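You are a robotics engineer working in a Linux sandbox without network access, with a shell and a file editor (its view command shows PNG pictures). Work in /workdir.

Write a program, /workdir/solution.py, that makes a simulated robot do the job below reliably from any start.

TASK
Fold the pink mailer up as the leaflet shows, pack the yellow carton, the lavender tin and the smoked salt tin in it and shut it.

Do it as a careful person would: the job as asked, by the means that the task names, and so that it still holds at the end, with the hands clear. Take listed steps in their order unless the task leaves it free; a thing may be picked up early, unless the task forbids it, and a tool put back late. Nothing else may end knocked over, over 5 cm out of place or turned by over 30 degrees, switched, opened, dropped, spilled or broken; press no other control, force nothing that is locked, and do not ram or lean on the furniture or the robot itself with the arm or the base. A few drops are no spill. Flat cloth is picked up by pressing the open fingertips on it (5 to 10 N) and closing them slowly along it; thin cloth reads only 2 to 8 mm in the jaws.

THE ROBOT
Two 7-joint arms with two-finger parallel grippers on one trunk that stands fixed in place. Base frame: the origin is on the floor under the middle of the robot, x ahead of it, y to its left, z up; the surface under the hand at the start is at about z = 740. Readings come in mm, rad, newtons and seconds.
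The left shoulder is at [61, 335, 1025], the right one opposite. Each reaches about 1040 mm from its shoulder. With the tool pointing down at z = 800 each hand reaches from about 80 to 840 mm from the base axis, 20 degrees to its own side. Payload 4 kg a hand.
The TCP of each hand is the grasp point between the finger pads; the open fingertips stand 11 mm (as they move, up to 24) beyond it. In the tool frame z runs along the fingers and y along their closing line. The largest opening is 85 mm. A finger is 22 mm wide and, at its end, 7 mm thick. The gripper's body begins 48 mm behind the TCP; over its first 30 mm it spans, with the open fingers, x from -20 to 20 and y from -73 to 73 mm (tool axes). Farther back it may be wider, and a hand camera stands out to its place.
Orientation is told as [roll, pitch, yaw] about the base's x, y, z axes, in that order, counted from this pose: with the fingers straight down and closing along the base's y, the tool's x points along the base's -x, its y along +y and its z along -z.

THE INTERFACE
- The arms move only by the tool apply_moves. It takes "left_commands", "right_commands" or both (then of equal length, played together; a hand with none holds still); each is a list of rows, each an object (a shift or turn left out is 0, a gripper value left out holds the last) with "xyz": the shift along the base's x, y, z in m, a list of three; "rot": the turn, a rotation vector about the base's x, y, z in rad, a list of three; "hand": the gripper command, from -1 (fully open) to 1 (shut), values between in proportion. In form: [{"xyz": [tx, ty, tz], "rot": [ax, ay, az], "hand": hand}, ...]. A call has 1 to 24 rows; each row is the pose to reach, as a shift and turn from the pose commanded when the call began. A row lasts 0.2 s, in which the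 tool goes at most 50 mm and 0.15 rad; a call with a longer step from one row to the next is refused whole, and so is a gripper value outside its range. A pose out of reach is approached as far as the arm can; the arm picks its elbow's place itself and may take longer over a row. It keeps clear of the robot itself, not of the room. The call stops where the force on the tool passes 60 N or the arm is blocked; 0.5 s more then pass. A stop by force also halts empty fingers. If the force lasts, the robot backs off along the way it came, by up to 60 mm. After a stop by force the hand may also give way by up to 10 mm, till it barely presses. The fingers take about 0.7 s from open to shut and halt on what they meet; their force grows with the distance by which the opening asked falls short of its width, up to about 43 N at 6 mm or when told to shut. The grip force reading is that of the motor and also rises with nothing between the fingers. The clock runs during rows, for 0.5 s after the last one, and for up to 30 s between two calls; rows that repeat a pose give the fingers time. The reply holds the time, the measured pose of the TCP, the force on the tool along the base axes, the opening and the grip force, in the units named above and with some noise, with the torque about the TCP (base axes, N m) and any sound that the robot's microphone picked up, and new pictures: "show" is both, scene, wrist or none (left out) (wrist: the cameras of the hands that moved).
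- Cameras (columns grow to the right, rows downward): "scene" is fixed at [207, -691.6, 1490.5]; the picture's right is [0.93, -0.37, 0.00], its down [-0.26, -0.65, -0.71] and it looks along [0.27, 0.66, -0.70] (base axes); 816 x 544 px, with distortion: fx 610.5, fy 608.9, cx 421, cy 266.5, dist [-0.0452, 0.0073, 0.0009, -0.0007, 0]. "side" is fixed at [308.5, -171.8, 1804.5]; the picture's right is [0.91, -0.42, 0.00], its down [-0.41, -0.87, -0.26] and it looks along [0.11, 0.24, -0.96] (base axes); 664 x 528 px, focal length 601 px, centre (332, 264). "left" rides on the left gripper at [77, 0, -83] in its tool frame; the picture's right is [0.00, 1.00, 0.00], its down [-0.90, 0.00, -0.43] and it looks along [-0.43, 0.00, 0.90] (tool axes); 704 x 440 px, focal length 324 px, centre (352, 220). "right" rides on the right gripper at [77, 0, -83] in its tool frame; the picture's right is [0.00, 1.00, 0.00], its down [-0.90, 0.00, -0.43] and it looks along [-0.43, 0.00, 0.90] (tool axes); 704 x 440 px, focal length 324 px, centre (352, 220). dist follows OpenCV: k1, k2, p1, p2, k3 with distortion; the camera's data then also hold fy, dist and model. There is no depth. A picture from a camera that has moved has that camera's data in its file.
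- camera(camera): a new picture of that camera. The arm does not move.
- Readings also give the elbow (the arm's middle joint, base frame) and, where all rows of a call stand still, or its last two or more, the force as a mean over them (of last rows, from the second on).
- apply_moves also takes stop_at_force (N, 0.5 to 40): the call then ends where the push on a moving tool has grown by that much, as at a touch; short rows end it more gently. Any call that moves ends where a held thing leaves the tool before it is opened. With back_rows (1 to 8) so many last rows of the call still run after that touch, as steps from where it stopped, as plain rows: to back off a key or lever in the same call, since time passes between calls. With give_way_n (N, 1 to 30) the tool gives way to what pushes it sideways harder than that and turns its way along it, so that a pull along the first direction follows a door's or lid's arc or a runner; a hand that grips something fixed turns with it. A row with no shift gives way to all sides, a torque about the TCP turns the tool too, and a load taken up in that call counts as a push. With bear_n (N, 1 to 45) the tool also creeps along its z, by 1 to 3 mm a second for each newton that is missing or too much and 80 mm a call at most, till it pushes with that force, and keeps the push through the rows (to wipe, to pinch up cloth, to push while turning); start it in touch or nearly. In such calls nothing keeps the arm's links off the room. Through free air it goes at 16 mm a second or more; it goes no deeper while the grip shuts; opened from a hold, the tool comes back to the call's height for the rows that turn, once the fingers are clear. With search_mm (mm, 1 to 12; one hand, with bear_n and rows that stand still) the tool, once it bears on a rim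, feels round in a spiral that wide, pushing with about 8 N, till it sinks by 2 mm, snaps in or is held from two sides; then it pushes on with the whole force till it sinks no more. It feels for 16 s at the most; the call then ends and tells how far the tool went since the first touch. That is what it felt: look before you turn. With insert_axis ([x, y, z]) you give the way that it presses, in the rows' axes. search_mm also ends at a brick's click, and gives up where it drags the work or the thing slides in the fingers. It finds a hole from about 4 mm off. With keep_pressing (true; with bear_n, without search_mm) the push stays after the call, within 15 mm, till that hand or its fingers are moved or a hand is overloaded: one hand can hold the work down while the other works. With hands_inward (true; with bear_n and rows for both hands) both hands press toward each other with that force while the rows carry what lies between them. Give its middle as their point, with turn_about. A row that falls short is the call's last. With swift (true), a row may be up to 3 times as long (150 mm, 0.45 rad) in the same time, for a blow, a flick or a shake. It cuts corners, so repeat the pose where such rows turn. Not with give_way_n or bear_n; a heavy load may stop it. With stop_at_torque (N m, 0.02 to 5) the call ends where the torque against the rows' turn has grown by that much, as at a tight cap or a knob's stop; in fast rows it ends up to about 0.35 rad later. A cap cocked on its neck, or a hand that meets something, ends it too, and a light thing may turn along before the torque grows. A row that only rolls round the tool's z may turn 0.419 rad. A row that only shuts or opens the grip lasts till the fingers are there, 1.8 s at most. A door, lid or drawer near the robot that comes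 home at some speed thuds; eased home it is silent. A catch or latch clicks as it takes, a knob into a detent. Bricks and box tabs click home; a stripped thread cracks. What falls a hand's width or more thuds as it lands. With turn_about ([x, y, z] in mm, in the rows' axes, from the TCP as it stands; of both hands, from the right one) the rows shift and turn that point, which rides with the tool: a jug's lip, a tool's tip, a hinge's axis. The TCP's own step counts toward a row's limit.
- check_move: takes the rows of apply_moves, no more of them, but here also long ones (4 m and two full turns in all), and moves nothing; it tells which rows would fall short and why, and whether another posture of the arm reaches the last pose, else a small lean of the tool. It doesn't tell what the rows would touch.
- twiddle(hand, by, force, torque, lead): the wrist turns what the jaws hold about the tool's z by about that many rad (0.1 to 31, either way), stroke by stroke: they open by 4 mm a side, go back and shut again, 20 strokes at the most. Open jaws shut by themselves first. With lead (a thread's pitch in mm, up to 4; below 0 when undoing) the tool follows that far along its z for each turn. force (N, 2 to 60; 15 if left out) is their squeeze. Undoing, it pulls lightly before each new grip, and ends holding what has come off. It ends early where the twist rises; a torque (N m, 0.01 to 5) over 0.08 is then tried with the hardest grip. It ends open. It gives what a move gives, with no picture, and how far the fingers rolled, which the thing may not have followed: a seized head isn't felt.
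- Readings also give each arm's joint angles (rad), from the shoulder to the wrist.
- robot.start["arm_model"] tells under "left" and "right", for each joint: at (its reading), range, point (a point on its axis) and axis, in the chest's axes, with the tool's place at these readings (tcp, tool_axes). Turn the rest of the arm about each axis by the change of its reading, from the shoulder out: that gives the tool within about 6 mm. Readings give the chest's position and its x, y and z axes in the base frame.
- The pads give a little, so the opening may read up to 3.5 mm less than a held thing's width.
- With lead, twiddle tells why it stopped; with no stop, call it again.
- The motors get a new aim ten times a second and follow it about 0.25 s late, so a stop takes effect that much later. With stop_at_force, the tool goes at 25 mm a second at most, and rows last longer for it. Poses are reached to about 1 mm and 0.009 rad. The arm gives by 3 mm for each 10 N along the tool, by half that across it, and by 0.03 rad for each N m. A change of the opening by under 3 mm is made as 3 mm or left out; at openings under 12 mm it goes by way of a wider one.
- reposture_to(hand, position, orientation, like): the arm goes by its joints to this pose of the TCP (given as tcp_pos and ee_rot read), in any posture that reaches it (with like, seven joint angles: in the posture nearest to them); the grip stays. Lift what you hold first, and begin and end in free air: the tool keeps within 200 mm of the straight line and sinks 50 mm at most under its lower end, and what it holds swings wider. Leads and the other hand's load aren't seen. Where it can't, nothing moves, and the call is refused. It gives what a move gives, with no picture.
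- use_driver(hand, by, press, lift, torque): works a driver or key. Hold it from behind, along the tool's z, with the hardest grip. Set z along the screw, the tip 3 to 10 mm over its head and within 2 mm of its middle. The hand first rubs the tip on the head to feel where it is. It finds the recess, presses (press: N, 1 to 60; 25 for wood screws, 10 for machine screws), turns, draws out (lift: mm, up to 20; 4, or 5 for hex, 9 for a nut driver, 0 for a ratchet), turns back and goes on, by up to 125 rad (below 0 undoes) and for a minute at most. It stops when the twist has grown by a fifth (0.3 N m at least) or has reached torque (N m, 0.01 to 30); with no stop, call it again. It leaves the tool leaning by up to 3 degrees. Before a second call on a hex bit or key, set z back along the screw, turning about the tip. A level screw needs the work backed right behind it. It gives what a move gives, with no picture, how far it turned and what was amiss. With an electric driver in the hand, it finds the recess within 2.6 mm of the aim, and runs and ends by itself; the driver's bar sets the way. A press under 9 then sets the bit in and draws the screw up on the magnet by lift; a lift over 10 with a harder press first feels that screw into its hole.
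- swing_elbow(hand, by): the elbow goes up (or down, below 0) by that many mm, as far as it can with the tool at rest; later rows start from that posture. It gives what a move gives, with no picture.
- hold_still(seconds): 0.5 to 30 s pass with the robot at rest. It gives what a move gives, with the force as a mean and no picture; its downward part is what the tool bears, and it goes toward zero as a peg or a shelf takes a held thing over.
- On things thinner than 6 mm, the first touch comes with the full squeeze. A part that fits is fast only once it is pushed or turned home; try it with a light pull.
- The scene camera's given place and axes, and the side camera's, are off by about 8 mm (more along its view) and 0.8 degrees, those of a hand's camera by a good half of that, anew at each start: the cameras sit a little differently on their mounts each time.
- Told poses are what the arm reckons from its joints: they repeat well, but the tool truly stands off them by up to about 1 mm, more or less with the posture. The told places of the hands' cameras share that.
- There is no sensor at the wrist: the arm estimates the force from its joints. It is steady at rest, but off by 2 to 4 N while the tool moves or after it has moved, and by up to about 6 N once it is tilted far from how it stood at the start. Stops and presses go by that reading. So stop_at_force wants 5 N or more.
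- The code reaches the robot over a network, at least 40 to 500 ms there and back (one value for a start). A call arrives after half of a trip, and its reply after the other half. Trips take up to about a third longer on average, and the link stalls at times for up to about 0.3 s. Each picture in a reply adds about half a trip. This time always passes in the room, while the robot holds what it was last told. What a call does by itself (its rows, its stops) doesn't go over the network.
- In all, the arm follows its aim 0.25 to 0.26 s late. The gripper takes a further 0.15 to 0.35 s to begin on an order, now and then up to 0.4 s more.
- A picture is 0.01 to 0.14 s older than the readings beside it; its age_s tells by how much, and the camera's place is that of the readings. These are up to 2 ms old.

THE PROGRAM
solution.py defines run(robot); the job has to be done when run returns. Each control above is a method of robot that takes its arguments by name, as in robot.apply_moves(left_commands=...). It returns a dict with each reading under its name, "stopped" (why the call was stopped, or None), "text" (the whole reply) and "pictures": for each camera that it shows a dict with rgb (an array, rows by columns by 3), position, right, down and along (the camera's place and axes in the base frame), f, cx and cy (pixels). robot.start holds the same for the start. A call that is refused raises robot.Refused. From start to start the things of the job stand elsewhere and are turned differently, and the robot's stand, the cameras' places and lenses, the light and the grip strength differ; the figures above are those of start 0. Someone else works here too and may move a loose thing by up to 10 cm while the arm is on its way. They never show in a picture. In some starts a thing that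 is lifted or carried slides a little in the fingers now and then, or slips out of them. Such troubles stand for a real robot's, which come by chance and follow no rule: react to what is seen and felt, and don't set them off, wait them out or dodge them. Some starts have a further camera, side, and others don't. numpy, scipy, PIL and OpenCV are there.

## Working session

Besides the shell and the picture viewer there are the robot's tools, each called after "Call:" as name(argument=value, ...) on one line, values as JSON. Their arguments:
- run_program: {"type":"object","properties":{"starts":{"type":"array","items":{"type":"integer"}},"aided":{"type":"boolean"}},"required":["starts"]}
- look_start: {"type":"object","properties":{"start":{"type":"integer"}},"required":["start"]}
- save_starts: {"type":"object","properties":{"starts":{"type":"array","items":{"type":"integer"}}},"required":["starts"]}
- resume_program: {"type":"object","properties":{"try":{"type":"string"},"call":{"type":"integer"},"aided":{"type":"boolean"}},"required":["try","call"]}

Start 0 reads:
clock: 0.0
left_tcp_pos: [438.6, 137.6, 1068.1]
left_ee_rot: [-0.002, 0.0, 0.0]
left_contact_force: [0.0, 0.0, 0.0]
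left_torque: [0.0, 0.0, 0.0]
left_opening: 85.1
left_grip_force: 0.0
left_joint angles: [0.094, 0.321, -0.524, 1.447, 0.161, 1.415, 2.52]
left_elbow: [190.1, 323.9, 1424.8]
right_tcp_pos: [515.4, -406.7, 1049.1]
right_ee_rot: [0.0, -0.003, 0.002]
right_contact_force: [0.0, 0.0, 0.0]
right_torque: [0.0, 0.0, 0.0]
right_opening: 85.1
right_grip_force: 0.0
right_joint angles: [0.49, 0.513, 1.094, 1.414, -0.454, 1.482, -2.553]
right_elbow: [251.0, -237.9, 1389.0]
chest position: [-0.0, 0.0, 1024.8]
chest axes: [[1.0, 0.0004, 0.0], [-0.0004, 1.0, 0.0], [0.0, 0.0, 1.0]]
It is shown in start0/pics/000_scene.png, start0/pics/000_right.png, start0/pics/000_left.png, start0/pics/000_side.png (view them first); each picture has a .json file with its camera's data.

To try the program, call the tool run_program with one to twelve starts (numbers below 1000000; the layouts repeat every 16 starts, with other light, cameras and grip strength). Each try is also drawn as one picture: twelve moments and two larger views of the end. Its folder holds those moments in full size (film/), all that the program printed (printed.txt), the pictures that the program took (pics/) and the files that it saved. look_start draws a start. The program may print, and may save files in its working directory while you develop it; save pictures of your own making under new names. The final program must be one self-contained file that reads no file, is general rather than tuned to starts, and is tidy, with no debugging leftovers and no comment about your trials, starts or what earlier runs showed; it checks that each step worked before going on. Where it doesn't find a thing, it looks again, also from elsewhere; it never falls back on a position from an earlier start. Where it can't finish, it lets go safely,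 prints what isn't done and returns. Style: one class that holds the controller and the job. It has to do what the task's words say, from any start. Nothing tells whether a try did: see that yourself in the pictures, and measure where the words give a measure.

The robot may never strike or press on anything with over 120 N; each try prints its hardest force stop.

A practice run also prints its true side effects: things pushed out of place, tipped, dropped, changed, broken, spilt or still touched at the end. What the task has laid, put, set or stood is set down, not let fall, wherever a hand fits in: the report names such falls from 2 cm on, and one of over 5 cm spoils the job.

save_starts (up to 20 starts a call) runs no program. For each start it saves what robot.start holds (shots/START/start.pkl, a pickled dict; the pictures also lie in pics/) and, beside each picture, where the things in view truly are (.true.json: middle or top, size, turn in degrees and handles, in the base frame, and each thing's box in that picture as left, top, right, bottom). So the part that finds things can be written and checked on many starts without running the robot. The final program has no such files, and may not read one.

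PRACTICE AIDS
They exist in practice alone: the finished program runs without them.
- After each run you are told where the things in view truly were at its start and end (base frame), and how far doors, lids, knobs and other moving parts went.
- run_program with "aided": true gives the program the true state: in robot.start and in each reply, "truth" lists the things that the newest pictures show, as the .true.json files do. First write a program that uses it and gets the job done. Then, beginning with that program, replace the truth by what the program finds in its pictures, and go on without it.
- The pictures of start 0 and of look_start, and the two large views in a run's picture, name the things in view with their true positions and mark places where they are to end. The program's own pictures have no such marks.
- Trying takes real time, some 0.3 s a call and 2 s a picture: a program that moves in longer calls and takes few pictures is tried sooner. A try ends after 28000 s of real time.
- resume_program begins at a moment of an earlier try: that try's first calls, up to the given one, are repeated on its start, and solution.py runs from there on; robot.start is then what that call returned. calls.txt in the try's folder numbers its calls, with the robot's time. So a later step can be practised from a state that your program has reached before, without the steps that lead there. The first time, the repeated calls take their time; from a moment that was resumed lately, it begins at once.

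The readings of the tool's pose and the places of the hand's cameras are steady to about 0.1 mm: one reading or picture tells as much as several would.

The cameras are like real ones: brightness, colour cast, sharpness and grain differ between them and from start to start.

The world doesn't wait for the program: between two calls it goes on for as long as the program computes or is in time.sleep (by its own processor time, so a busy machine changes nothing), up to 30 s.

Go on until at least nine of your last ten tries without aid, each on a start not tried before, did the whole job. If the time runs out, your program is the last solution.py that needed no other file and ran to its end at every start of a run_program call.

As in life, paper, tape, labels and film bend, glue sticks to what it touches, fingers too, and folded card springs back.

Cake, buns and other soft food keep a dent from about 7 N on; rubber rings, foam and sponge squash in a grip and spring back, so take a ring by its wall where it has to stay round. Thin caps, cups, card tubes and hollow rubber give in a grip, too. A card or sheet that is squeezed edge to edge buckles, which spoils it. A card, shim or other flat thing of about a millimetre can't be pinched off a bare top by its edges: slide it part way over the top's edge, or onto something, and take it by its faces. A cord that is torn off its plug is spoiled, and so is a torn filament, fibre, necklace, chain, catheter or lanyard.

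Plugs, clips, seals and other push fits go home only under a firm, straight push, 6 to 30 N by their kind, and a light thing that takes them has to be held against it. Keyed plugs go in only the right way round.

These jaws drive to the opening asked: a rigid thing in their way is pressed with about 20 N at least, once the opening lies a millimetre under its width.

```bash
cd /workdir; ls -laR . | head -60; nproc; free -g; python3 -c "import cv2, numpy, scipy; print(cv2.__version__, numpy.__version__, scipy.__version__)"
```

```text
.:
total 16
drwxr-xr-x  4 agent agent 4096 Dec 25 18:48 .
drwxr-xr-x 22 root  root  4096 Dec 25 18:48 ..
drwxr-xr-x  2 agent agent 4096 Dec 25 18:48 pics
drwxr-xr-x  3 agent agent 4096 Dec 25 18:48 start0

./pics:
total 8
drwxr-xr-x 2 agent agent 4096 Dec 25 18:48 .
drwxr-xr-x 4 agent agent 4096 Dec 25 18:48 ..

./start0:
total 12
drwxr-xr-x 3 agent agent 4096 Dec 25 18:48 .
drwxr-xr-x 4 agent agent 4096 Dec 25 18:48 ..
drwxr-xr-x 2 agent agent 4096 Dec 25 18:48 pics

./start0/pics:
total 1888
drwxr-xr-x 2 agent agent   4096 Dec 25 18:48 .
drwxr-xr-x 3 agent agent   4096 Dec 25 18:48 ..
-rw-r--r-- 1 agent agent    191 Jan  1  1970 000_left.json
-rw-r--r-- 1 agent agent 361635 Jan  1  1970 000_left.png
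-rw-r--r-- 1 agent agent    194 Jan  1  1970 000_right.json
-rw-r--r-- 1 agent agent 444923 Jan  1  1970 000_right.png
-rw-r--r-- 1 agent agent    273 Jan  1  1970 000_scene.json
-rw-r--r-- 1 agent agent 548605 Jan  1  1970 000_scene.png
-rw-r--r-- 1 agent agent    197 Jan  1  1970 000_side.json
-rw-r--r-- 1 agent agent 545143 Jan  1  1970 000_side.png
2
               total        used        free      shared  buff/cache   available
Mem:               3           0           3           0           0           3
Swap:              0           0           0
4.12.0 2.3.5 1.16.1
```

View /workdir/start0/pics/000_scene.png

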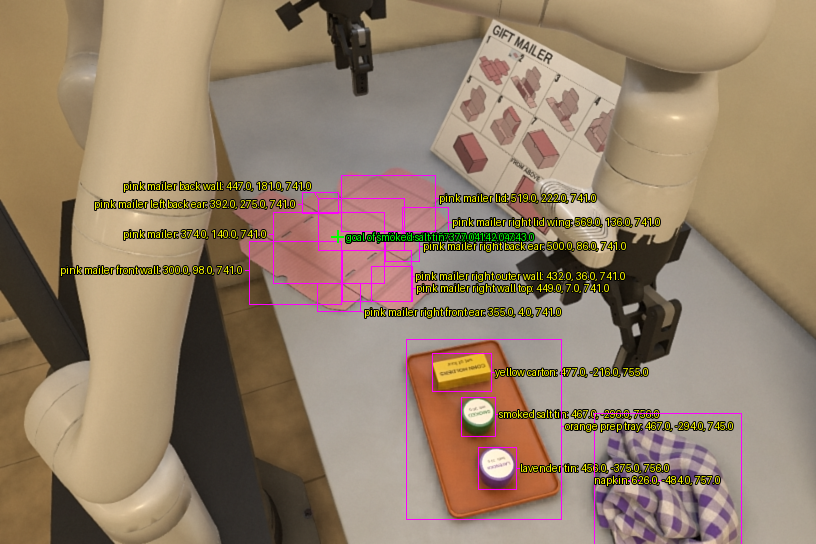

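View /workdir/start0/pics/000_side.png

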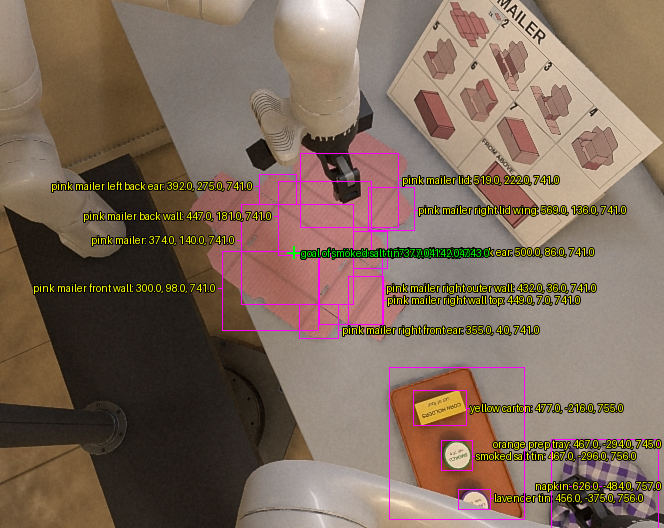

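View /workdir/start0/pics/000_left.png

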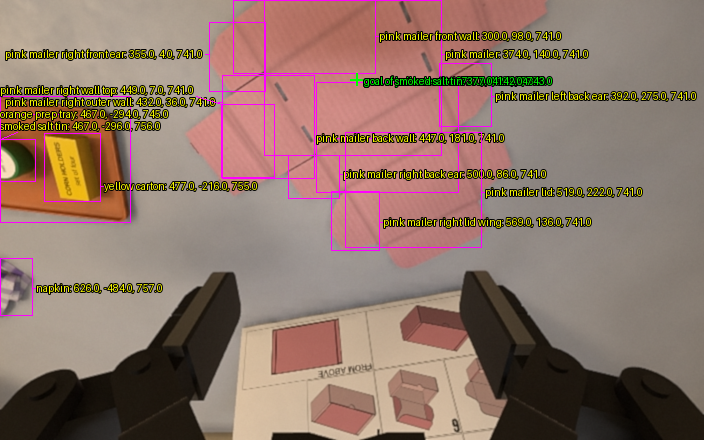

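View /workdir/start0/pics/000_right.png

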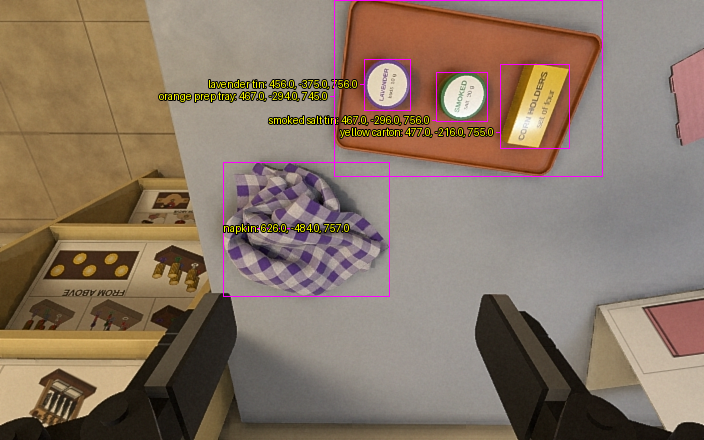

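Call:
save_starts(starts=[0,1,2,3,4,5,6,7,8,9,10,11,12,13,14,15])

```text
shots/0: start.pkl, pics/000_scene.true.json, pics/000_right.true.json, pics/000_left.true.json, pics/000_side.true.json
shots/1: start.pkl, pics/000_scene.true.json, pics/000_right.true.json, pics/000_left.true.json, pics/000_side.true.json
shots/2: start.pkl, pics/000_scene.true.json, pics/000_right.true.json, pics/000_left.true.json, pics/000_side.true.json
shots/3: start.pkl, pics/000_scene.true.json, pics/000_right.true.json, pics/000_left.true.json, pics/000_side.true.json
shots/4: start.pkl, pics/000_scene.true.json, pics/000_right.true.json, pics/000_left.true.json, pics/000_side.true.json
shots/5: start.pkl, pics/000_scene.true.json, pics/000_right.true.json, pics/000_left.true.json, pics/000_side.true.json
shots/6: start.pkl, pics/000_scene.true.json, pics/000_right.true.json, pics/000_left.true.json, pics/000_side.true.json
shots/7: start.pkl, pics/000_scene.true.json, pics/000_right.true.json, pics/000_left.true.json, pics/000_side.true.json
shots/8: start.pkl, pics/000_scene.true.json, pics/000_right.true.json, pics/000_left.true.json, pics/000_side.true.json
shots/9: start.pkl, pics/000_scene.true.json, pics/000_right.true.json, pics/000_left.true.json, pics/000_side.true.json
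shots/10: start.pkl, pics/000_scene.true.json, pics/000_right.true.json, pics/000_left.true.json, pics/000_side.true.json
shots/11: start.pkl, pics/000_scene.true.json, pics/000_right.true.json, pics/000_left.true.json, pics/000_side.true.json
shots/12: start.pkl, pics/000_scene.true.json, pics/000_right.true.json, pics/000_left.true.json, pics/000_side.true.json
shots/13: start.pkl, pics/000_scene.true.json, pics/000_right.true.json, pics/000_left.true.json, pics/000_side.true.json
shots/14: start.pkl, pics/000_scene.true.json, pics/000_right.true.json, pics/000_left.true.json, pics/000_side.true.json
shots/15: start.pkl, pics/000_scene.true.json, pics/000_right.true.json, pics/000_left.true.json, pics/000_side.true.json
```

```bash
cd /workdir; cat start0/pics/*.json; ls -R shots | head -40
```

```text
{"position": [361.7, 138.0, 1151.1], "right": [-0.0025, 1.0, -0.0001], "down": [0.902, 0.0022, 0.4317], "along": [0.4317, 0.001, -0.902], "f": 324.4, "cx": 352.0, "cy": 220.0, "age_s": 0.052}{"position": [437.8, -407.7, 1131.4], "right": [-0.0024, 1.0, 0.0005], "down": [0.9008, 0.0019, 0.4342], "along": [0.4342, 0.0015, -0.9008], "f": 324.4, "cx": 352.0, "cy": 220.0, "age_s": 0.025}{"position": [207.0, -691.6, 1490.5], "right": [0.9284, -0.3716, 0.0], "down": [-0.2605, -0.6508, -0.7131], "along": [0.265, 0.662, -0.701], "f": 610.5, "cx": 421.0, "cy": 266.5, "fy": 608.9, "dist": [-0.0452, 0.0073, 0.0009, -0.0007, 0], "model": "radial", "age_s": 0.092}{"position": [308.5, -171.8, 1804.5], "right": [0.9062, -0.4228, 0.0], "down": [-0.4077, -0.8739, -0.2646], "along": [0.1119, 0.2398, -0.9644], "f": 601.2, "cx": 332.0, "cy": 264.0, "age_s": 0.096}shots:
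0
1
10
11
12
13
14
15
2
3
4
5
6
7
8
9

shots/0:
pics
start.pkl

shots/0/pics:
000_left.json
000_left.png
000_left.true.json
000_right.json
000_right.png
000_right.true.json
000_scene.json
000_scene.png
000_scene.true.json
000_side.json
000_side.png
000_side.true.json

shots/1:
pics
start.pkl
```

```bash
cd /workdir; cat shots/0/pics/000_scene.true.json; echo; python3 -c "
import pickle
d=pickle.load(open('shots/0/start.pkl','rb'))
for k,v in d.items():
    if k=='pictures':
        for c,p in v.items(): print(c,{a:(b if a!='rgb' else b.shape) for a,b in p.items()})
    else: print(k,':',v)
"
```

```text
{"time_s": 0.0, "things": [{"name": "pink mailer", "centre": [374.0, 140.0, 741.0], "size": [176.0, 108.0, 3.0], "yaw": -60.0, "tilt": 0, "foot_top_z": [740.0, 743.0], "box": [273, 212, 384, 283]}, {"name": "yellow carton", "centre": [477.0, -216.0, 755.0], "size": [80.0, 36.0, 22.0], "yaw": 172.0, "tilt": 0, "foot_top_z": [744.0, 766.0], "box": [432, 353, 491, 391]}, {"name": "pink mailer inside", "top": [377.0, 142.0, 743.0], "size": [132.0, 81.0], "yaw": -60.0}, {"name": "lavender tin", "centre": [456.0, -375.0, 756.0], "size": [47.0, 47.0, 25.0], "yaw": 172.0, "tilt": 0, "foot_top_z": [744.0, 769.0], "box": [478, 447, 516, 489]}, {"name": "smoked salt tin", "centre": [467.0, -296.0, 756.0], "size": [47.0, 47.0, 25.0], "yaw": 172.0, "tilt": 0, "foot_top_z": [744.0, 769.0], "box": [461, 397, 495, 436]}, {"name": "napkin", "centre": [626.0, -484.0, 757.0], "corners": [[545.0, -485.0, 741.0], [647.0, -571.0, 745.0], [736.0, -457.0, 747.0], [661.0, -360.0, 743.0]], "top_z": 794.0, "own_corners": [[604.0, -485.0, 740.0], [559.0, -557.0, 741.0], [653.0, -486.0, 741.0], [661.0, -360.0, 743.0]], "lies_open": 0.23, "box": [594, 413, 741, 550]}, {"name": "pink mailer back wall",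 "centre": [447.0, 181.0, 741.0], "moves": "turns", "axis": [0.49, -0.87, 0.0], "pivot": [421.0, 166.0, 741.0], "now": -0.0, "shut_open": [90.0, 0.0], "box": [318, 198, 404, 250]}, {"name": "orange prep tray", "centre": [467.0, -294.0, 745.0], "size": [150.0, 260.0, 11.0], "yaw": 172.0, "tilt": 0, "foot_top_z": [740.0, 751.0], "box": [406, 339, 561, 519]}, {"name": "pink mailer right back ear", "centre": [500.0, 86.0, 741.0], "handles": [[505.0, 68.0, 741.0]], "moves": "turns", "axis": [-0.87, -0.49, 0.0], "pivot": [490.0, 108.0, 741.0], "now": 0.0, "shut_open": [90.0, 0.0], "box": [385, 234, 419, 261]}, {"name": "pink mailer right outer wall", "centre": [432.0, 36.0, 741.0], "moves": "turns", "axis": [-0.87, -0.49, 0.0], "pivot": [417.0, 63.0, 741.0], "now": -0.0, "shut_open": [90.0, 0.0], "box": [342, 250, 411, 301]}, {"name": "pink mailer lid", "centre": [519.0, 222.0, 741.0], "moves": "turns", "axis": [0.49, -0.87, 0.0], "pivot": [474.0, 196.0, 741.0], "now": -0.0, "shut_open": [90.0, 0.0], "box": [341, 175, 435, 231]}, {"name": "pink mailer right lid wing", "centre": [569.0, 136.0, 741.0], "handles": [[589.0, 122.0, 741.0]], "moves": "turns", "axis": [-0.87, -0.49, 0.0], "pivot": [556.0, 154.0, 741.0], "now": 0.0, "shut_open": [90.0, 0.0], "box": [402, 207, 448, 234]}, {"name": "pink mailer right wall top", "centre": [449.0, 7.0, 741.0], "moves": "turns", "axis": [-0.87, -0.49, 0.0], "pivot": [447.0, 10.0, 741.0], "now": 0.0, "shut_open": [90.0, 0.0], "box": [371, 266, 412, 301]}, {"name": "pink mailer front wall", "centre": [300.0, 98.0, 741.0], "moves": "turns", "axis": [-0.49, 0.87, 0.0], "pivot": [327.0, 113.0, 741.0], "now": 0.0, "shut_open": [90.0, 0.0], "box": [249, 241, 341, 304]}, {"name": "pink mailer left back ear", "centre": [392.0, 275.0, 741.0], "handles":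 [[380.0, 289.0, 741.0]], "moves": "turns", "axis": [0.87, 0.49, 0.0], "pivot": [406.0, 255.0, 741.0], "now": 0.0, "shut_open": [90.0, 0.0], "box": [302, 192, 338, 213]}, {"name": "pink mailer right front ear", "centre": [355.0, 4.0, 741.0], "handles": [[367.0, -10.0, 741.0]], "moves": "turns", "axis": [-0.87, -0.49, 0.0], "pivot": [341.0, 24.0, 741.0], "now": -0.0, "shut_open": [90.0, 0.0], "box": [317, 283, 360, 311]}]}
stopped : None
text : clock: 0.0
left_tcp_pos: [438.6, 137.6, 1068.1]
left_ee_rot: [-0.002, 0.0, 0.0]
left_contact_force: [0.0, 0.0, 0.0]
left_torque: [0.0, 0.0, 0.0]
left_opening: 85.1
left_grip_force: 0.0
left_joint angles: [0.094, 0.321, -0.524, 1.447, 0.161, 1.415, 2.52]
left_elbow: [190.1, 323.9, 1424.8]
right_tcp_pos: [515.4, -406.7, 1049.1]
right_ee_rot: [0.0, -0.003, 0.002]
right_contact_force: [0.0, 0.0, 0.0]
right_torque: [0.0, 0.0, 0.0]
right_opening: 85.1
right_grip_force: 0.0
right_joint angles: [0.49, 0.513, 1.094, 1.414, -0.454, 1.482, -2.553]
right_elbow: [251.0, -237.9, 1389.0]
chest position: [-0.0, 0.0, 1024.8]
chest axes: [[1.0, 0.0004, 0.0], [-0.0004, 1.0, 0.0], [0.0, 0.0, 1.0]]
clock : 0.0
left_tcp_pos : [438.6, 137.6, 1068.1]
left_ee_rot : [-0.002, 0.0, 0.0]
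left_contact_force : [0.0, 0.0, 0.0]
left_torque : [0.0, 0.0, 0.0]
left_opening : 85.1
left_grip_force : 0.0
left_joint angles : [0.094, 0.321, -0.524, 1.447, 0.161, 1.415, 2.52]
left_elbow : [190.1, 323.9, 1424.8]
right_tcp_pos : [515.4, -406.7, 1049.1]
right_ee_rot : [0.0, -0.003, 0.002]
right_contact_force : [0.0, 0.0, 0.0]
right_torque : [0.0, 0.0, 0.0]
right_opening : 85.1
right_grip_force : 0.0
right_joint angles : [0.49, 0.513, 1.094, 1.414, -0.454, 1.482, -2.553]
right_elbow : [251.0, -237.9, 1389.0]
chest position : [-0.0, 0.0, 1024.8]
chest axes : [[1.0, 0.0004, 0.0], [-0.0004, 1.0, 0.0], [0.0, 0.0, 1.0]]
scene {'position': array([ 207. , -691.6, 1490.5]), 'right': array([ 0.9284, -0.3716,  0.    ]), 'down': array([-0.2605, -0.6508, -0.7131]), 'along': array([ 0.265,  0.662, -0.701]), 'f': 610.5, 'cx': 421.0, 'cy': 266.5, 'fy': 608.9, 'dist': array([-0.0452,  0.0073,  0.0009, -0.0007,  0.    ]), 'model': 'radial', 'age_s': 0.092, 'rgb': (544, 816, 3)}
right {'position': array([ 437.8, -407.7, 1131.4]), 'right': array([-2.4e-03,  1.0e+00,  5.0e-04]), 'down': array([0.9008, 0.0019, 0.4342]), 'along': array([ 0.4342,  0.0015, -0.9008]), 'f': 324.4, 'cx': 352.0, 'cy': 220.0, 'age_s': 0.025, 'rgb': (440, 704, 3)}
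left {'position': array([ 361.7,  138. , 1151.1]), 'right': array([-2.5e-03,  1.0e+00, -1.0e-04]), 'down': array([0.902 , 0.0022, 0.4317]), 'along': array([ 0.4317,  0.001 , -0.902 ]), 'f': 324.4, 'cx': 352.0, 'cy': 220.0, 'age_s': 0.052, 'rgb': (440, 704, 3)}
side {'position': array([ 308.5, -171.8, 1804.5]), 'right': array([ 0.9062, -0.4228,  0.    ]), 'down': array([-0.4077, -0.8739, -0.2646]), 'along': array([ 0.1119,  0.2398, -0.9644]), 'f': 601.2, 'cx': 332.0, 'cy': 264.0, 'age_s': 0.096, 'rgb': (528, 664, 3)}
arm_model : {'left': {'at': [0.0946, 0.32132, -0.5236, 1.44688, 0.1597, 1.41546, 2.52043], 'range': [[-3.05433, 3.05433], [-2.19911, 2.19911], [-3.05433, 3.05433], [0.03491, 2.53073], [-3.05433, 3.05433], [-2.04204, 2.04204], [-3.05433, 3.05433]], 'point': [[60.0, 330.0, -128.4], [60.5, 335.3, 0.0], [127.2, 335.4, 199.6], [189.8, 323.9, 400.2], [353.8, 198.9, 369.1], [438.8, 137.9, 352.8], [438.8, 137.6, 185.4]], 'axis': [[0.0, 0.0, -1.0], [0.0945, 0.9955, 0.0], [0.3143, -0.0298, 0.9488], [0.5542, 0.8173, -0.1579], [0.8037, -0.5747, -0.1541], [0.5816, 0.8135, -0.0007], [0.0002, -0.001, -1.0]], 'slides': [False, False, False, False, False, False, False], 'tcp': [438.8, 137.4, 43.3], 'tool_axes': [[-1.0, -0.0005, -0.0002], [-0.0005, 1.0, -0.001], [0.0002, -0.001, -1.0]]}, 'right': {'at': [0.48956, 0.51295, 1.09397, 1.41441, -0.45466, 1.48144, -2.55254], 'range': [[-3.05433, 3.05433], [-2.19911, 2.19911], [-3.05433, 3.05433], [0.03491, 2.53073], [-3.05433, 3.05433], [-2.04204, 2.04204], [-3.05433, 3.05433]], 'point': [[60.0, -330.0, -128.4], [62.5, -334.7, 0.0], [156.7, -291.8, 183.3], [250.8, -238.3, 363.8], [426.5, -348.7, 342.9], [514.4, -407.1, 333.7], [515.0, -406.9, 166.3]], 'axis': [[0.0, 0.0, 1.0], [-0.4703, 0.8825, 0.0], [-0.4332, -0.2308, -0.8713], [0.4673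, 0.7691, -0.4361], [-0.8288, 0.5528, 0.0868], [0.555, 0.8319, 0.0016], [-0.0029, 0.0001, 1.0]], 'slides': [False, False, False, False, False, False, False], 'tcp': [515.4, -406.9, 24.2], 'tool_axes': [[-1.0, -0.0007, -0.0029], [-0.0007, 1.0, -0.0001], [0.0029, -0.0001, -1.0]]}}
```

```bash
cd /workdir; mkdir -p v; python3 -c "
from PIL import Image
for cam in ['scene','left','right','side']:
  for part in range(2):
    ims=[Image.open(f'shots/{i}/pics/000_{cam}.png').convert('RGB') for i in range(part*8,part*8+8)]
    w=600;h=400
    M=Image.new('RGB',(w*3,h*3))
    for k,im in enumerate(ims):
        M.paste(im.resize((w,h)),((k%3)*w,(k//3)*h))
    M.save(f'v/m_{cam}{part}.png')
"
```

```text
(no output)
```

View /workdir/v/m_scene0.png

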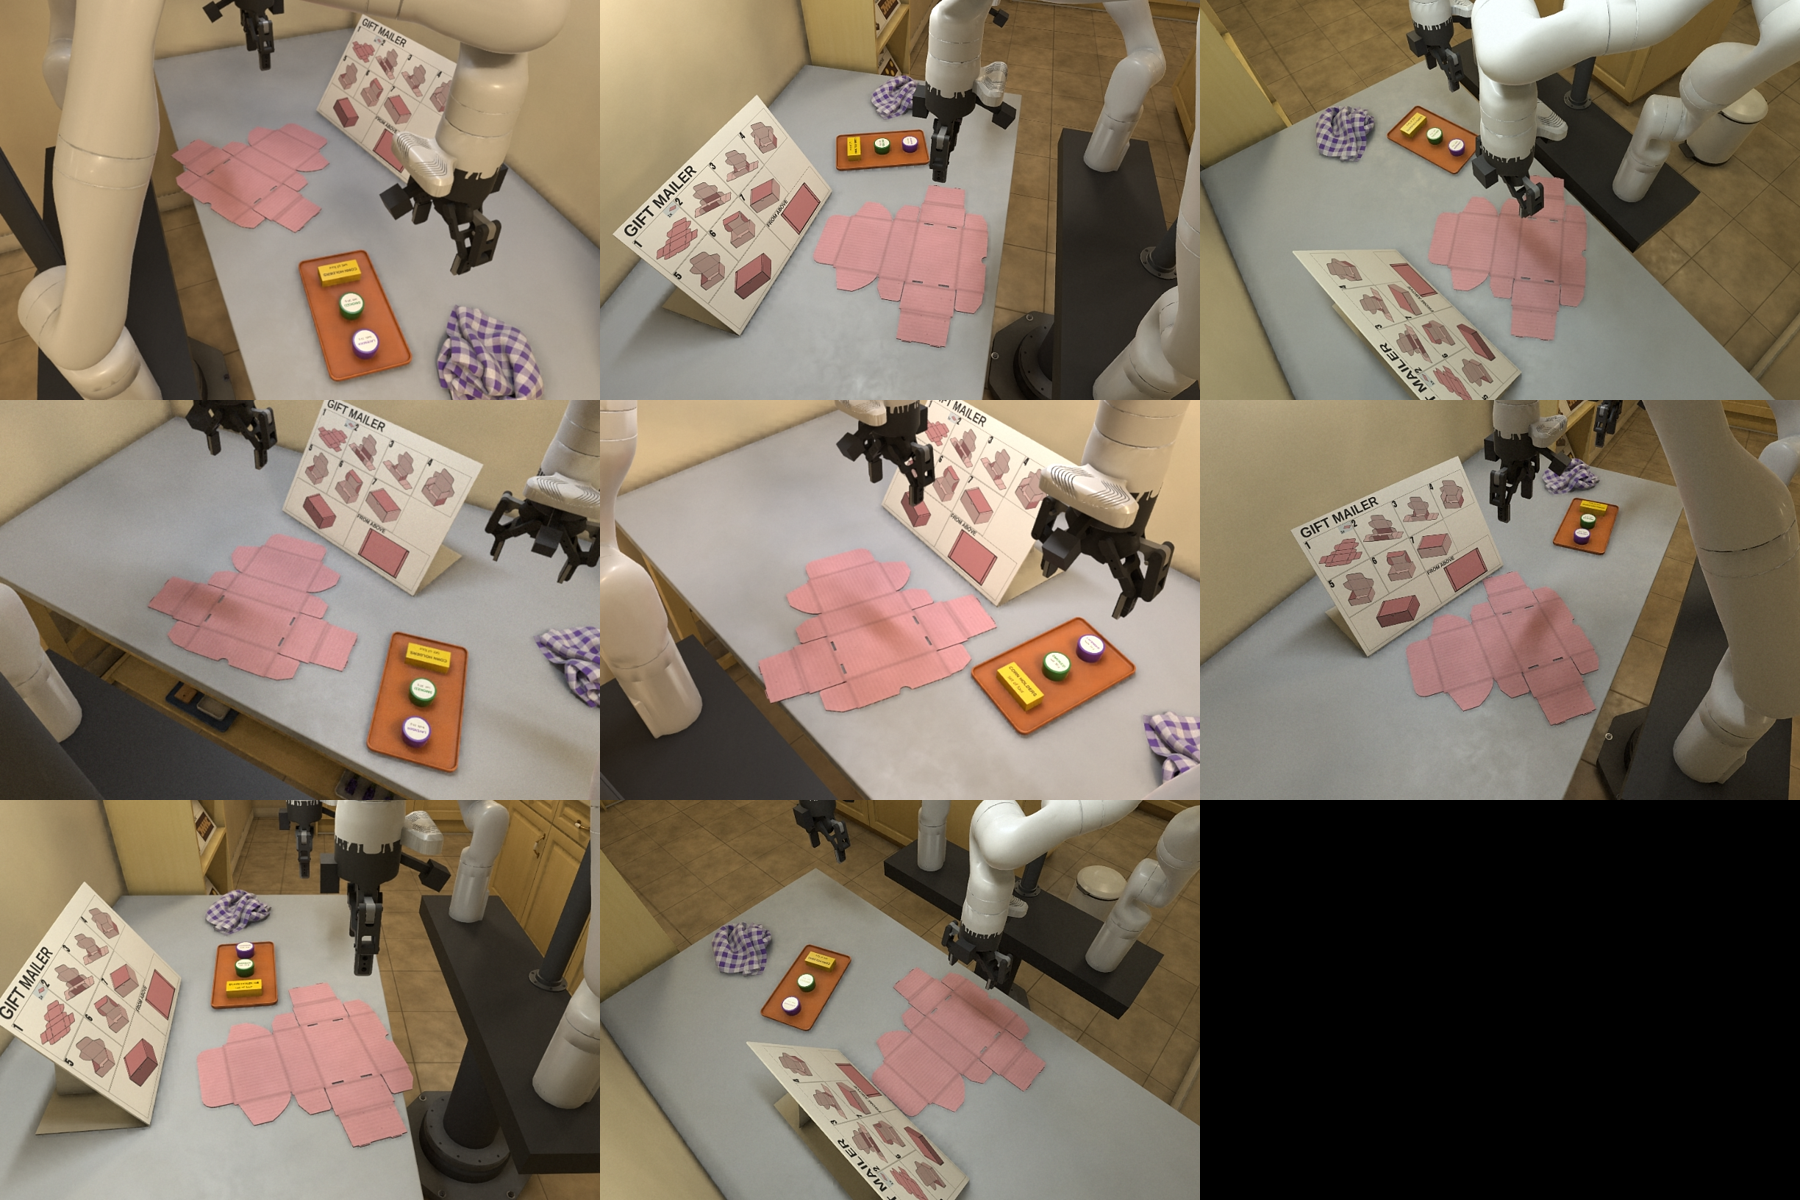

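View /workdir/v/m_scene1.png

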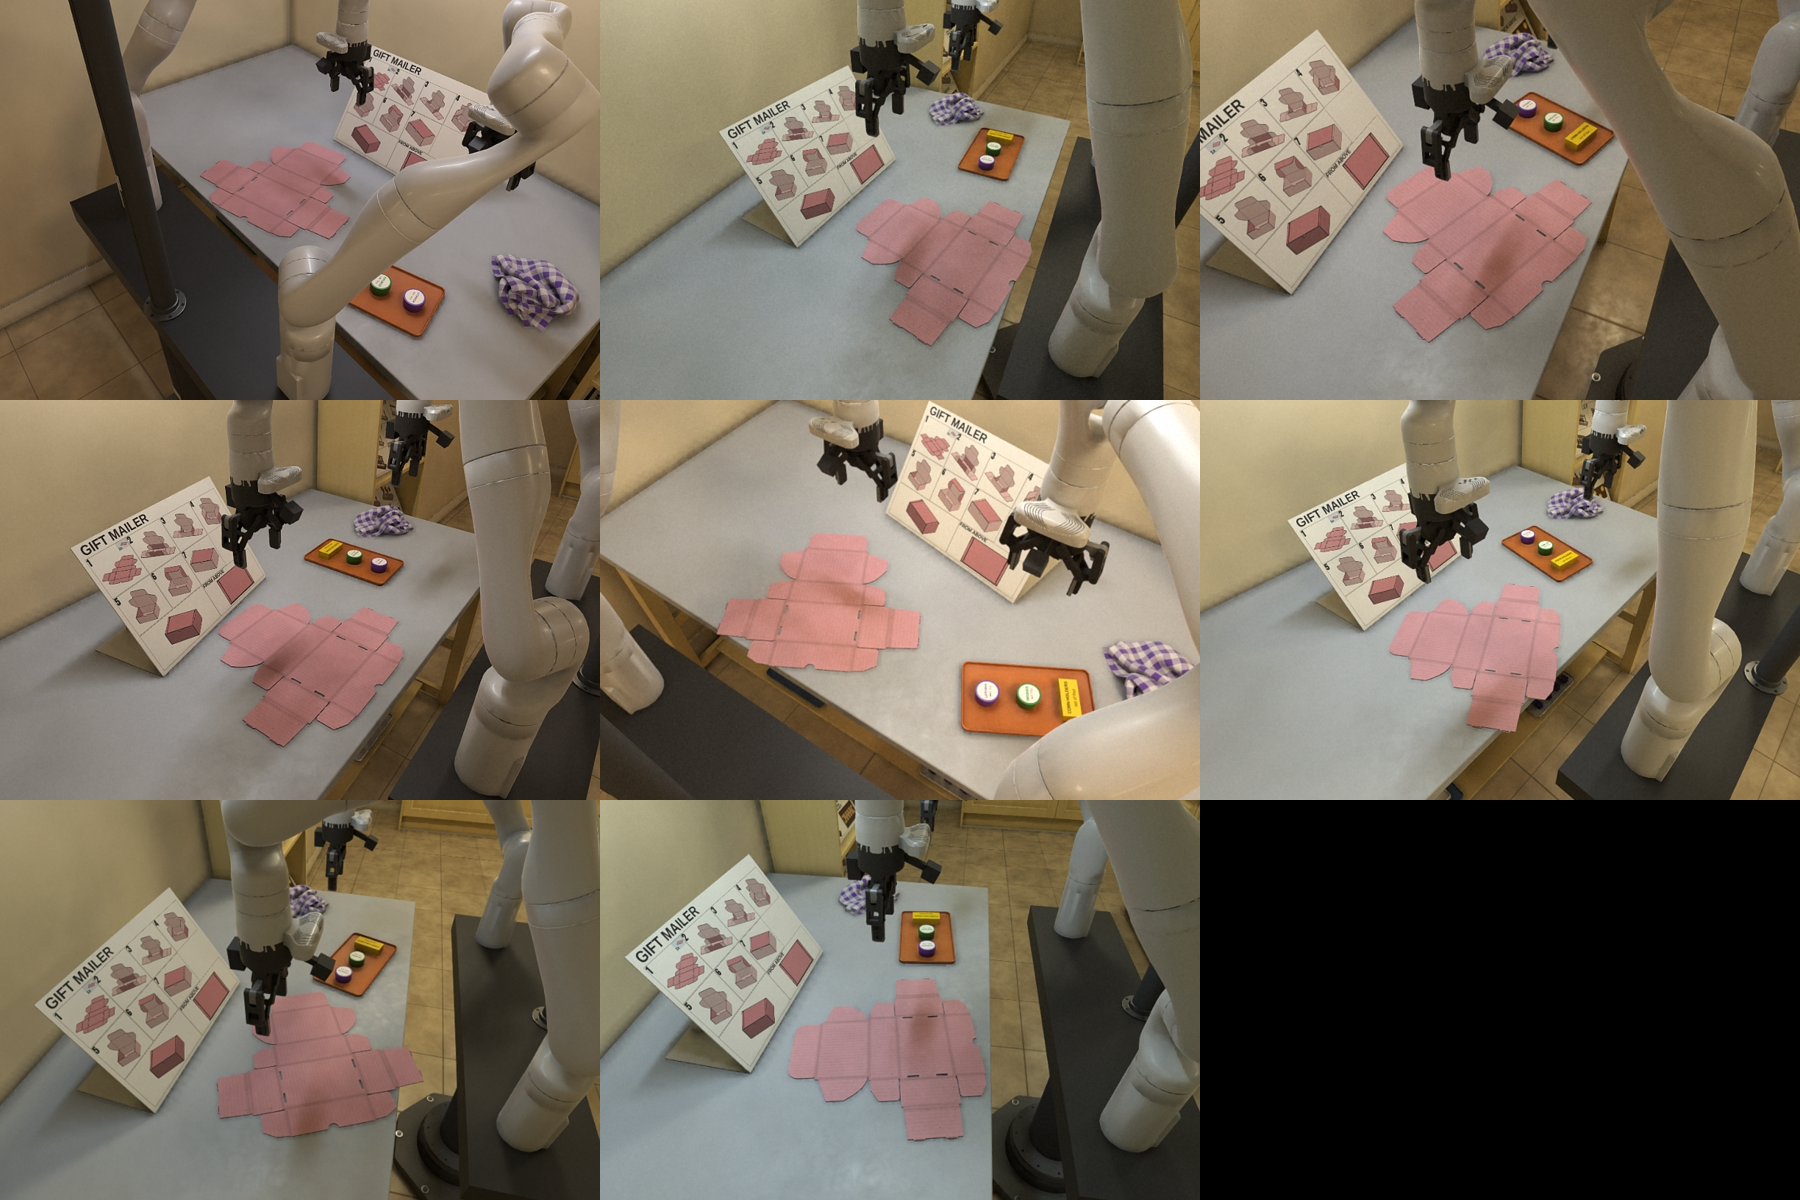

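```bash
cd /workdir; python3 -c "
import json,glob,pickle
names=set()
for i in range(16):
    T={}
    for f in glob.glob(f'shots/{i}/pics/*.true.json'):
        for t in json.load(open(f))['things']:
            T[t['name']]=t
    names|=set(T)
    d=pickle.load(open(f'shots/{i}/start.pkl','rb'))
    m=T['pink mailer']
    print(i,'mailer',m['centre'],m['size'],m['yaw'],'| tray',T.get('orange prep tray',{}).get('centre'),T.get('orange prep tray',{}).get('yaw'),'carton',T['yellow carton']['centre'],T['yellow carton']['size'],T['yellow carton']['yaw'],T['lavender tin']['size'], list(d['pictures']), d['left_tcp_pos'],d['right_tcp_pos'],d['chest position'])
print(names)
"
python3 -c "
import json,glob,numpy as np
for i in [0,1,3,15]:
    T={}
    for f in glob.glob(f'/workdir/shots/{i}/pics/*.true.json'):
        for t in json.load(open(f))['things']:
            T[t['name']]=t
    m=T['pink mailer'];c=np.array(m['centre']);a=np.radians(m['yaw'])
    R=np.array([[np.cos(a),-np.sin(a),0],[np.sin(a),np.cos(a),0],[0,0,1]])
    print(i)
    for n,t in sorted(T.items()):
        if 'mailer' in n and 'pivot' in t:
            print('  ',n,'c',np.round(R.T@(np.array(t['centre'])-c),0),'piv',np.round(R.T@(np.array(t['pivot'])-c),0),'ax',np.round(R.T@np.array(t['axis']),1),t['shut_open'],t['now'],[np.round(R.T@(np.array(h)-c),0) for h in t.get('handles',[])])
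        elif 'mailer' in n: print('  ',t)
"

```

```text
0 mailer [374.0, 140.0, 741.0] [176.0, 108.0, 3.0] -60.0 | tray [467.0, -294.0, 745.0] 172.0 carton [477.0, -216.0, 755.0] [80.0, 36.0, 22.0] 172.0 [47.0, 47.0, 25.0] ['scene', 'right', 'left', 'side'] [438.6, 137.6, 1068.1] [515.4, -406.7, 1049.1] [-0.0, 0.0, 1024.8]
1 mailer [446.0, 102.0, 741.0] [176.0, 108.0, 3.0] -86.0 | tray [673.0, -215.0, 745.0] 111.0 carton [746.0, -187.0, 755.0] [80.0, 36.0, 22.0] 111.0 [47.0, 47.0, 25.0] ['scene', 'right', 'left', 'side'] [438.8, 137.9, 1067.3] [478.1, -257.6, 1043.1] [0.0, -0.0, 1025.0]
2 mailer [371.0, 316.0, 741.0] [176.0, 108.0, 3.0] -135.0 | tray [389.0, -144.0, 745.0] 20.0 carton [416.0, -217.0, 755.0] [80.0, 36.0, 22.0] 20.0 [47.0, 47.0, 25.0] ['scene', 'right', 'left', 'side'] [456.1, 295.5, 1077.1] [373.4, -45.3, 1049.1] [0.0, 0.1, 1024.9]
3 mailer [416.0, 162.0, 741.0] [176.0, 108.0, 3.0] -83.0 | tray [417.0, -205.0, 745.0] 102.0 carton [493.0, -189.0, 755.0] [80.0, 36.0, 22.0] 102.0 [47.0, 47.0, 25.0] ['scene', 'right', 'left', 'side'] [499.3, 214.7, 1062.2] [504.1, -279.8, 1034.2] [0.1, 0.0, 1024.7]
4 mailer [403.0, 201.0, 741.0] [176.0, 108.0, 3.0] -20.0 | tray None None carton [501.0, -37.0, 755.0] [80.0, 36.0, 22.0] -104.0 [47.0, 47.0, 25.0] ['scene', 'right', 'left', 'side'] [485.0, 245.1, 1021.1] [445.7, -113.1, 1074.0] [0.1, 0.0, 1024.6]
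5 mailer [449.0, 220.0, 741.0] [176.0, 108.0, 3.0] -41.0 | tray [488.0, -247.0, 745.0] 8.0 carton [498.0, -324.0, 755.0] [80.0, 36.0, 22.0] 8.0 [47.0, 47.0, 25.0] ['scene', 'right', 'left', 'side'] [515.3, 172.3, 1040.0] [479.4, -255.9, 1017.2] [0.0, -0.1, 1024.6]
6 mailer [464.0, 229.0, 741.0] [176.0, 108.0, 3.0] -73.0 | tray [681.0, -28.0, 745.0] -174.0 carton [673.0, 49.0, 755.0] [80.0, 36.0, 22.0] -174.0 [47.0, 47.0, 25.0] ['scene', 'right', 'left', 'side'] [451.8, 359.8, 1068.1] [532.7, -107.6, 988.7] [-0.1, 0.0, 1024.6]
7 mailer [497.0, 163.0, 741.0] [176.0, 108.0, 3.0] -91.0 | tray None None carton [622.0, -260.0, 755.0] [80.0, 36.0, 22.0] -68.0 [47.0, 47.0, 25.0] ['scene', 'right', 'left', 'side'] [519.4, 161.9, 982.4] [505.1, -282.6, 1050.6] [-0.1, -0.0, 1024.7]
8 mailer [339.0, 149.0, 741.0] [176.0, 108.0, 3.0] -75.0 | tray None None carton [306.0, -183.0, 755.0] [80.0, 36.0, 22.0] -163.0 [47.0, 47.0, 25.0] ['scene', 'right', 'left', 'side'] [536.4, 87.1, 1007.8] [527.6, -339.1, 1017.2] [0.0, -0.0, 1024.7]
9 mailer [312.0, 215.0, 741.0] [176.0, 108.0, 3.0] -99.0 | tray [387.0, -232.0, 745.0] 2.0 carton [390.0, -310.0, 755.0] [80.0, 36.0, 22.0] 2.0 [47.0, 47.0, 25.0] ['scene', 'right', 'left', 'side'] [488.6, 238.0, 1061.7] [505.5, -199.9, 1022.0] [0.1, -0.0, 1024.8]
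10 mailer [455.0, 150.0, 741.0] [176.0, 108.0, 3.0] -110.0 | tray [491.0, -235.0, 745.0] -107.0 carton [416.0, -212.0, 755.0] [80.0, 36.0, 22.0] -107.0 [47.0, 47.0, 25.0] ['scene', 'right', 'left', 'side'] [514.2, 176.2, 980.6] [492.2, -230.3, 989.9] [-0.1, 0.1, 1024.9]
11 mailer [399.0, 277.0, 741.0] [176.0, 108.0, 3.0] -89.0 | tray None None carton [667.0, -112.0, 755.0] [80.0, 36.0, 22.0] 92.0 [47.0, 47.0, 25.0] ['scene', 'right', 'left', 'side'] [534.9, 326.6, 986.1] [451.3, -90.0, 1031.7] [-0.1, -0.2, 1024.9]
12 mailer [383.0, 133.0, 741.0] [176.0, 108.0, 3.0] -62.0 | tray [460.0, -325.0, 745.0] 28.0 carton [497.0, -393.0, 755.0] [80.0, 36.0, 22.0] 28.0 [47.0, 47.0, 25.0] ['scene', 'right', 'left', 'side'] [532.3, 108.8, 1027.1] [470.6, -271.2, 1077.5] [-0.1, 0.1, 1024.8]
13 mailer [426.0, 306.0, 741.0] [176.0, 108.0, 3.0] -57.0 | tray [593.0, -42.0, 745.0] -97.0 carton [515.0, -32.0, 755.0] [80.0, 36.0, 22.0] -97.0 [47.0, 47.0, 25.0] ['scene', 'right', 'left', 'side'] [458.7, 428.7, 1033.8] [456.3, -58.1, 992.8] [-0.0, 0.1, 1025.0]
14 mailer [465.0, 306.0, 741.0] [176.0, 108.0, 3.0] -155.0 | tray [450.0, -114.0, 745.0] -18.0 carton [426.0, -188.0, 755.0] [80.0, 36.0, 22.0] -18.0 [47.0, 47.0, 25.0] ['scene', 'right', 'left', 'side'] [533.5, 373.1, 1007.0] [525.9, -135.5, 987.4] [0.1, 0.1, 1024.7]
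15 mailer [440.0, 183.0, 741.0] [176.0, 108.0, 3.0] -78.0 | tray [478.0, -227.0, 745.0] 7.0 carton [488.0, -304.0, 755.0] [80.0, 36.0, 22.0] 7.0 [47.0, 47.0, 25.0] ['scene', 'right', 'left', 'side'] [524.4, 141.9, 1009.4] [485.0, -243.7, 1030.9] [-0.1, -0.1, 1024.8]
{'pink mailer left wall top', 'pink mailer front wall', 'napkin', 'pink mailer right back ear', 'pink mailer left back ear', 'lavender tin', 'mailer leaflet', 'pink mailer', 'pink mailer tuck flap', 'smoked salt tin', 'pink mailer left lid wing', 'pink mailer right inner wall', 'pink mailer right outer wall', 'pink mailer right front ear', 'orange prep tray', 'pink mailer lid', 'pink mailer left front ear', 'pink mailer back wall', 'pink mailer right wall top', 'pink mailer left outer wall', 'yellow carton', 'pink mailer inside', 'pink mailer left inner wall', 'pink mailer right lid wing'}
0
   {'name': 'pink mailer', 'centre': [374.0, 140.0, 741.0], 'size': [176.0, 108.0, 3.0], 'yaw': -60.0, 'tilt': 0, 'foot_top_z': [740.0, 743.0], 'box': [264, 0, 441, 155]}
   pink mailer back wall c [ 1. 84.  0.] piv [ 1. 54.  0.] ax [ 1. -0.  0.] [90.0, 0.0] -0.0 []
   pink mailer front wall c [ -1. -85.   0.] piv [ -0. -54.   0.] ax [-1.  0.  0.] [90.0, 0.0] 0.0 []
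   {'name': 'pink mailer inside', 'top': [377.0, 142.0, 743.0], 'size': [132.0, 81.0], 'yaw': -60.0}
   pink mailer left back ear c [-108.   83.    0.] piv [-84.  85.   0.] ax [0. 1. 0.] [90.0, 0.0] 0.0 [array([-126.,   80.,    0.])]
   pink mailer lid c [  1. 167.   0.] piv [  2. 115.   0.] ax [ 1. -0.  0.] [90.0, 0.0] -0.0 []
   pink mailer right back ear c [110.  82.   0.] piv [86. 84.  0.] ax [-0. -1.  0.] [90.0, 0.0] 0.0 [array([128.,  77.,   0.])]
   pink mailer right front ear c [108. -84.   0.] piv [ 84. -87.   0.] ax [-0. -1.  0.] [90.0, 0.0] -0.0 [array([126., -81.,   0.])]
   pink mailer right lid wing c [101. 167.   0.] piv [ 79. 165.   0.] ax [-0. -1.  0.] [90.0, 0.0] 0.0 [array([123., 177.,   0.])]
   pink mailer right outer wall c [119.  -2.   0.] piv [88. -1.  0.] ax [-0. -1.  0.] [90.0, 0.0] -0.0 []
   pink mailer right wall top c [153.  -2.   0.] piv [149.  -2.   0.] ax [-0. -1.  0.] [90.0, 0.0] 0.0 []
1
   {'name': 'pink mailer', 'centre': [446.0, 102.0, 741.0], 'size': [176.0, 108.0, 3.0], 'yaw': -86.0, 'tilt': 0, 'foot_top_z': [740.0, 743.0], 'box': [238, 87, 390, 187]}
   pink mailer back wall c [-0. 85.  0.] piv [-0. 54.  0.] ax [1. 0. 0.] [90.0, 0.0] -0.0 []
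   pink mailer front wall c [  1. -84.   0.] piv [  0. -54.   0.] ax [-1. -0.  0.] [90.0, 0.0] 0.0 []
   {'name': 'pink mailer inside', 'top': [450.0, 102.0, 743.0], 'size': [132.0, 81.0], 'yaw': -86.0}
   pink mailer left back ear c [-108.   83.    0.] piv [-85.  85.   0.] ax [-0.  1.  0.] [90.0, 0.0] 0.0 [array([-127.,   79.,    0.])]
   pink mailer left front ear c [-108.  -84.    0.] piv [-84. -85.   0.] ax [-0.  1.  0.] [90.0, 0.0] -0.0 [array([-126.,  -79.,    0.])]
   pink mailer left inner wall c [-186.   -1.    0.] piv [-155.   -1.    0.] ax [-0.  1.  0.] [90.0, 0.0] 0.0 [array([-209.,   -1.,    0.])]
   pink mailer left outer wall c [-118.   -1.    0.] piv [-88.   0.   0.] ax [-0.  1.  0.] [90.0, 0.0] -0.0 []
   pink mailer left wall top c [-152.   -0.    0.] piv [-149.   -1.    0.] ax [-0.  1.  0.] [90.0, 0.0] 0.0 []
   pink mailer right front ear c [110. -82.   0.] piv [ 85. -84.   0.] ax [ 0. -1.  0.] [90.0, 0.0] -0.0 [array([128., -78.,   0.])]
   pink mailer right inner wall c [187.   1.   0.] piv [156.   1.   0.] ax [ 0. -1.  0.] [90.0, 0.0] 0.0 [array([209.,   1.,   0.])]
   pink mailer right outer wall c [119.   1.   0.] piv [88.  1.  0.] ax [ 0. -1.  0.] [90.0, 0.0] -0.0 []
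3
   {'name': 'pink mailer', 'centre': [416.0, 162.0, 741.0], 'size': [176.0, 108.0, 3.0], 'yaw': -83.0, 'tilt': 0, 'foot_top_z': [740.0, 743.0], 'box': [210, 0, 388, 120]}
   pink mailer back wall c [-1. 85.  0.] piv [-0. 54.  0.] ax [ 1. -0.  0.] [90.0, 0.0] -0.0 []
   {'name': 'pink mailer inside', 'top': [420.0, 163.0, 743.0], 'size': [132.0, 81.0], 'yaw': -83.0}
   pink mailer left back ear c [-109.   83.    0.] piv [-85.  85.   0.] ax [0. 1. 0.] [90.0, 0.0] 0.0 [array([-127.,   79.,    0.])]
   pink mailer left inner wall c [-186.   -0.    0.] piv [-156.    0.    0.] ax [0. 1. 0.] [90.0, 0.0] 0.0 [array([-209.,   -1.,    0.])]
   pink mailer left lid wing c [-100.  168.    0.] piv [-77. 166.   0.] ax [0. 1. 0.] [90.0, 0.0] 0.0 [array([-121.,  178.,    0.])]
   pink mailer left outer wall c [-119.    0.    0.] piv [-89.  -0.   0.] ax [0. 1. 0.] [90.0, 0.0] -0.0 []
   pink mailer left wall top c [-153.   -0.    0.] piv [-149.    0.    0.] ax [0. 1. 0.] [90.0, 0.0] 0.0 []
   pink mailer lid c [ -0. 168.   0.] piv [ -1. 116.   0.] ax [ 1. -0.  0.] [90.0, 0.0] -0.0 []
   pink mailer right back ear c [108.  83.   0.] piv [84. 86.  0.] ax [-0. -1.  0.] [90.0, 0.0] 0.0 [array([127.,  80.,   0.])]
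   pink mailer right lid wing c [ 99. 168.   0.] piv [ 77. 167.   0.] ax [-0. -1.  0.] [90.0, 0.0] 0.0 [array([121., 180.,   0.])]
   pink mailer tuck flap c [ -1. 247.   0.] piv [ -1. 220.   0.] ax [ 1. -0.  0.] [90.0, 0.0] -0.0 [array([ -1., 266.,   0.])]
15
   {'name': 'pink mailer', 'centre': [440.0, 183.0, 741.0], 'size': [176.0, 108.0, 3.0], 'yaw': -78.0, 'tilt': 0, 'foot_top_z': [740.0, 743.0], 'box': [289, 0, 486, 140]}
   pink mailer back wall c [-0. 85.  0.] piv [ 0. 54.  0.] ax [1. 0. 0.] [90.0, 0.0] -0.0 []
   pink mailer front wall c [ -0. -84.   0.] piv [ -0. -54.   0.] ax [-1. -0.  0.] [90.0, 0.0] 0.0 []
   {'name': 'pink mailer inside', 'top': [444.0, 184.0, 743.0], 'size': [132.0, 81.0], 'yaw': -78.0}
   pink mailer left back ear c [-109.   83.    0.] piv [-85.  86.   0.] ax [-0.  1.  0.] [90.0, 0.0] 0.0 [array([-127.,   79.,    0.])]
   pink mailer lid c [ -0. 168.   0.] piv [ -0. 115.   0.] ax [1. 0. 0.] [90.0, 0.0] -0.0 []
   pink mailer right back ear c [109.  83.   0.] piv [85. 85.  0.] ax [ 0. -1.  0.] [90.0, 0.0] 0.0 [array([126.,  79.,   0.])]
   pink mailer right front ear c [108. -83.   0.] piv [ 85. -86.   0.] ax [ 0. -1.  0.] [90.0, 0.0] -0.0 [array([126., -79.,   0.])]
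   pink mailer right inner wall c [186.   0.   0.] piv [155.  -0.   0.] ax [ 0. -1.  0.] [90.0, 0.0] 0.0 [array([208.,  -0.,   0.])]
   pink mailer right lid wing c [ 99. 168.   0.] piv [ 77. 166.   0.] ax [ 0. -1.  0.] [90.0, 0.0] 0.0 [array([121., 179.,   0.])]
   pink mailer right outer wall c [119.   0.   0.] piv [88. -0.  0.] ax [ 0. -1.  0.] [90.0, 0.0] -0.0 []
   pink mailer right wall top c [152.   0.   0.] piv [149.  -0.   0.] ax [ 0. -1.  0.] [90.0, 0.0] 0.0 []
```

```bash
cd /workdir; python3 -c "
from PIL import Image
a=Image.open('shots/1/pics/000_scene.png').crop((0,110,330,470)).resize((1320,1440),Image.LANCZOS); a.save('v/leaf1.png')
a=Image.open('shots/3/pics/000_scene.png').crop((370,0,670,280)).resize((1500,1400),Image.LANCZOS); a.save('v/leaf3.png')
"
```

```text
(no output)
```

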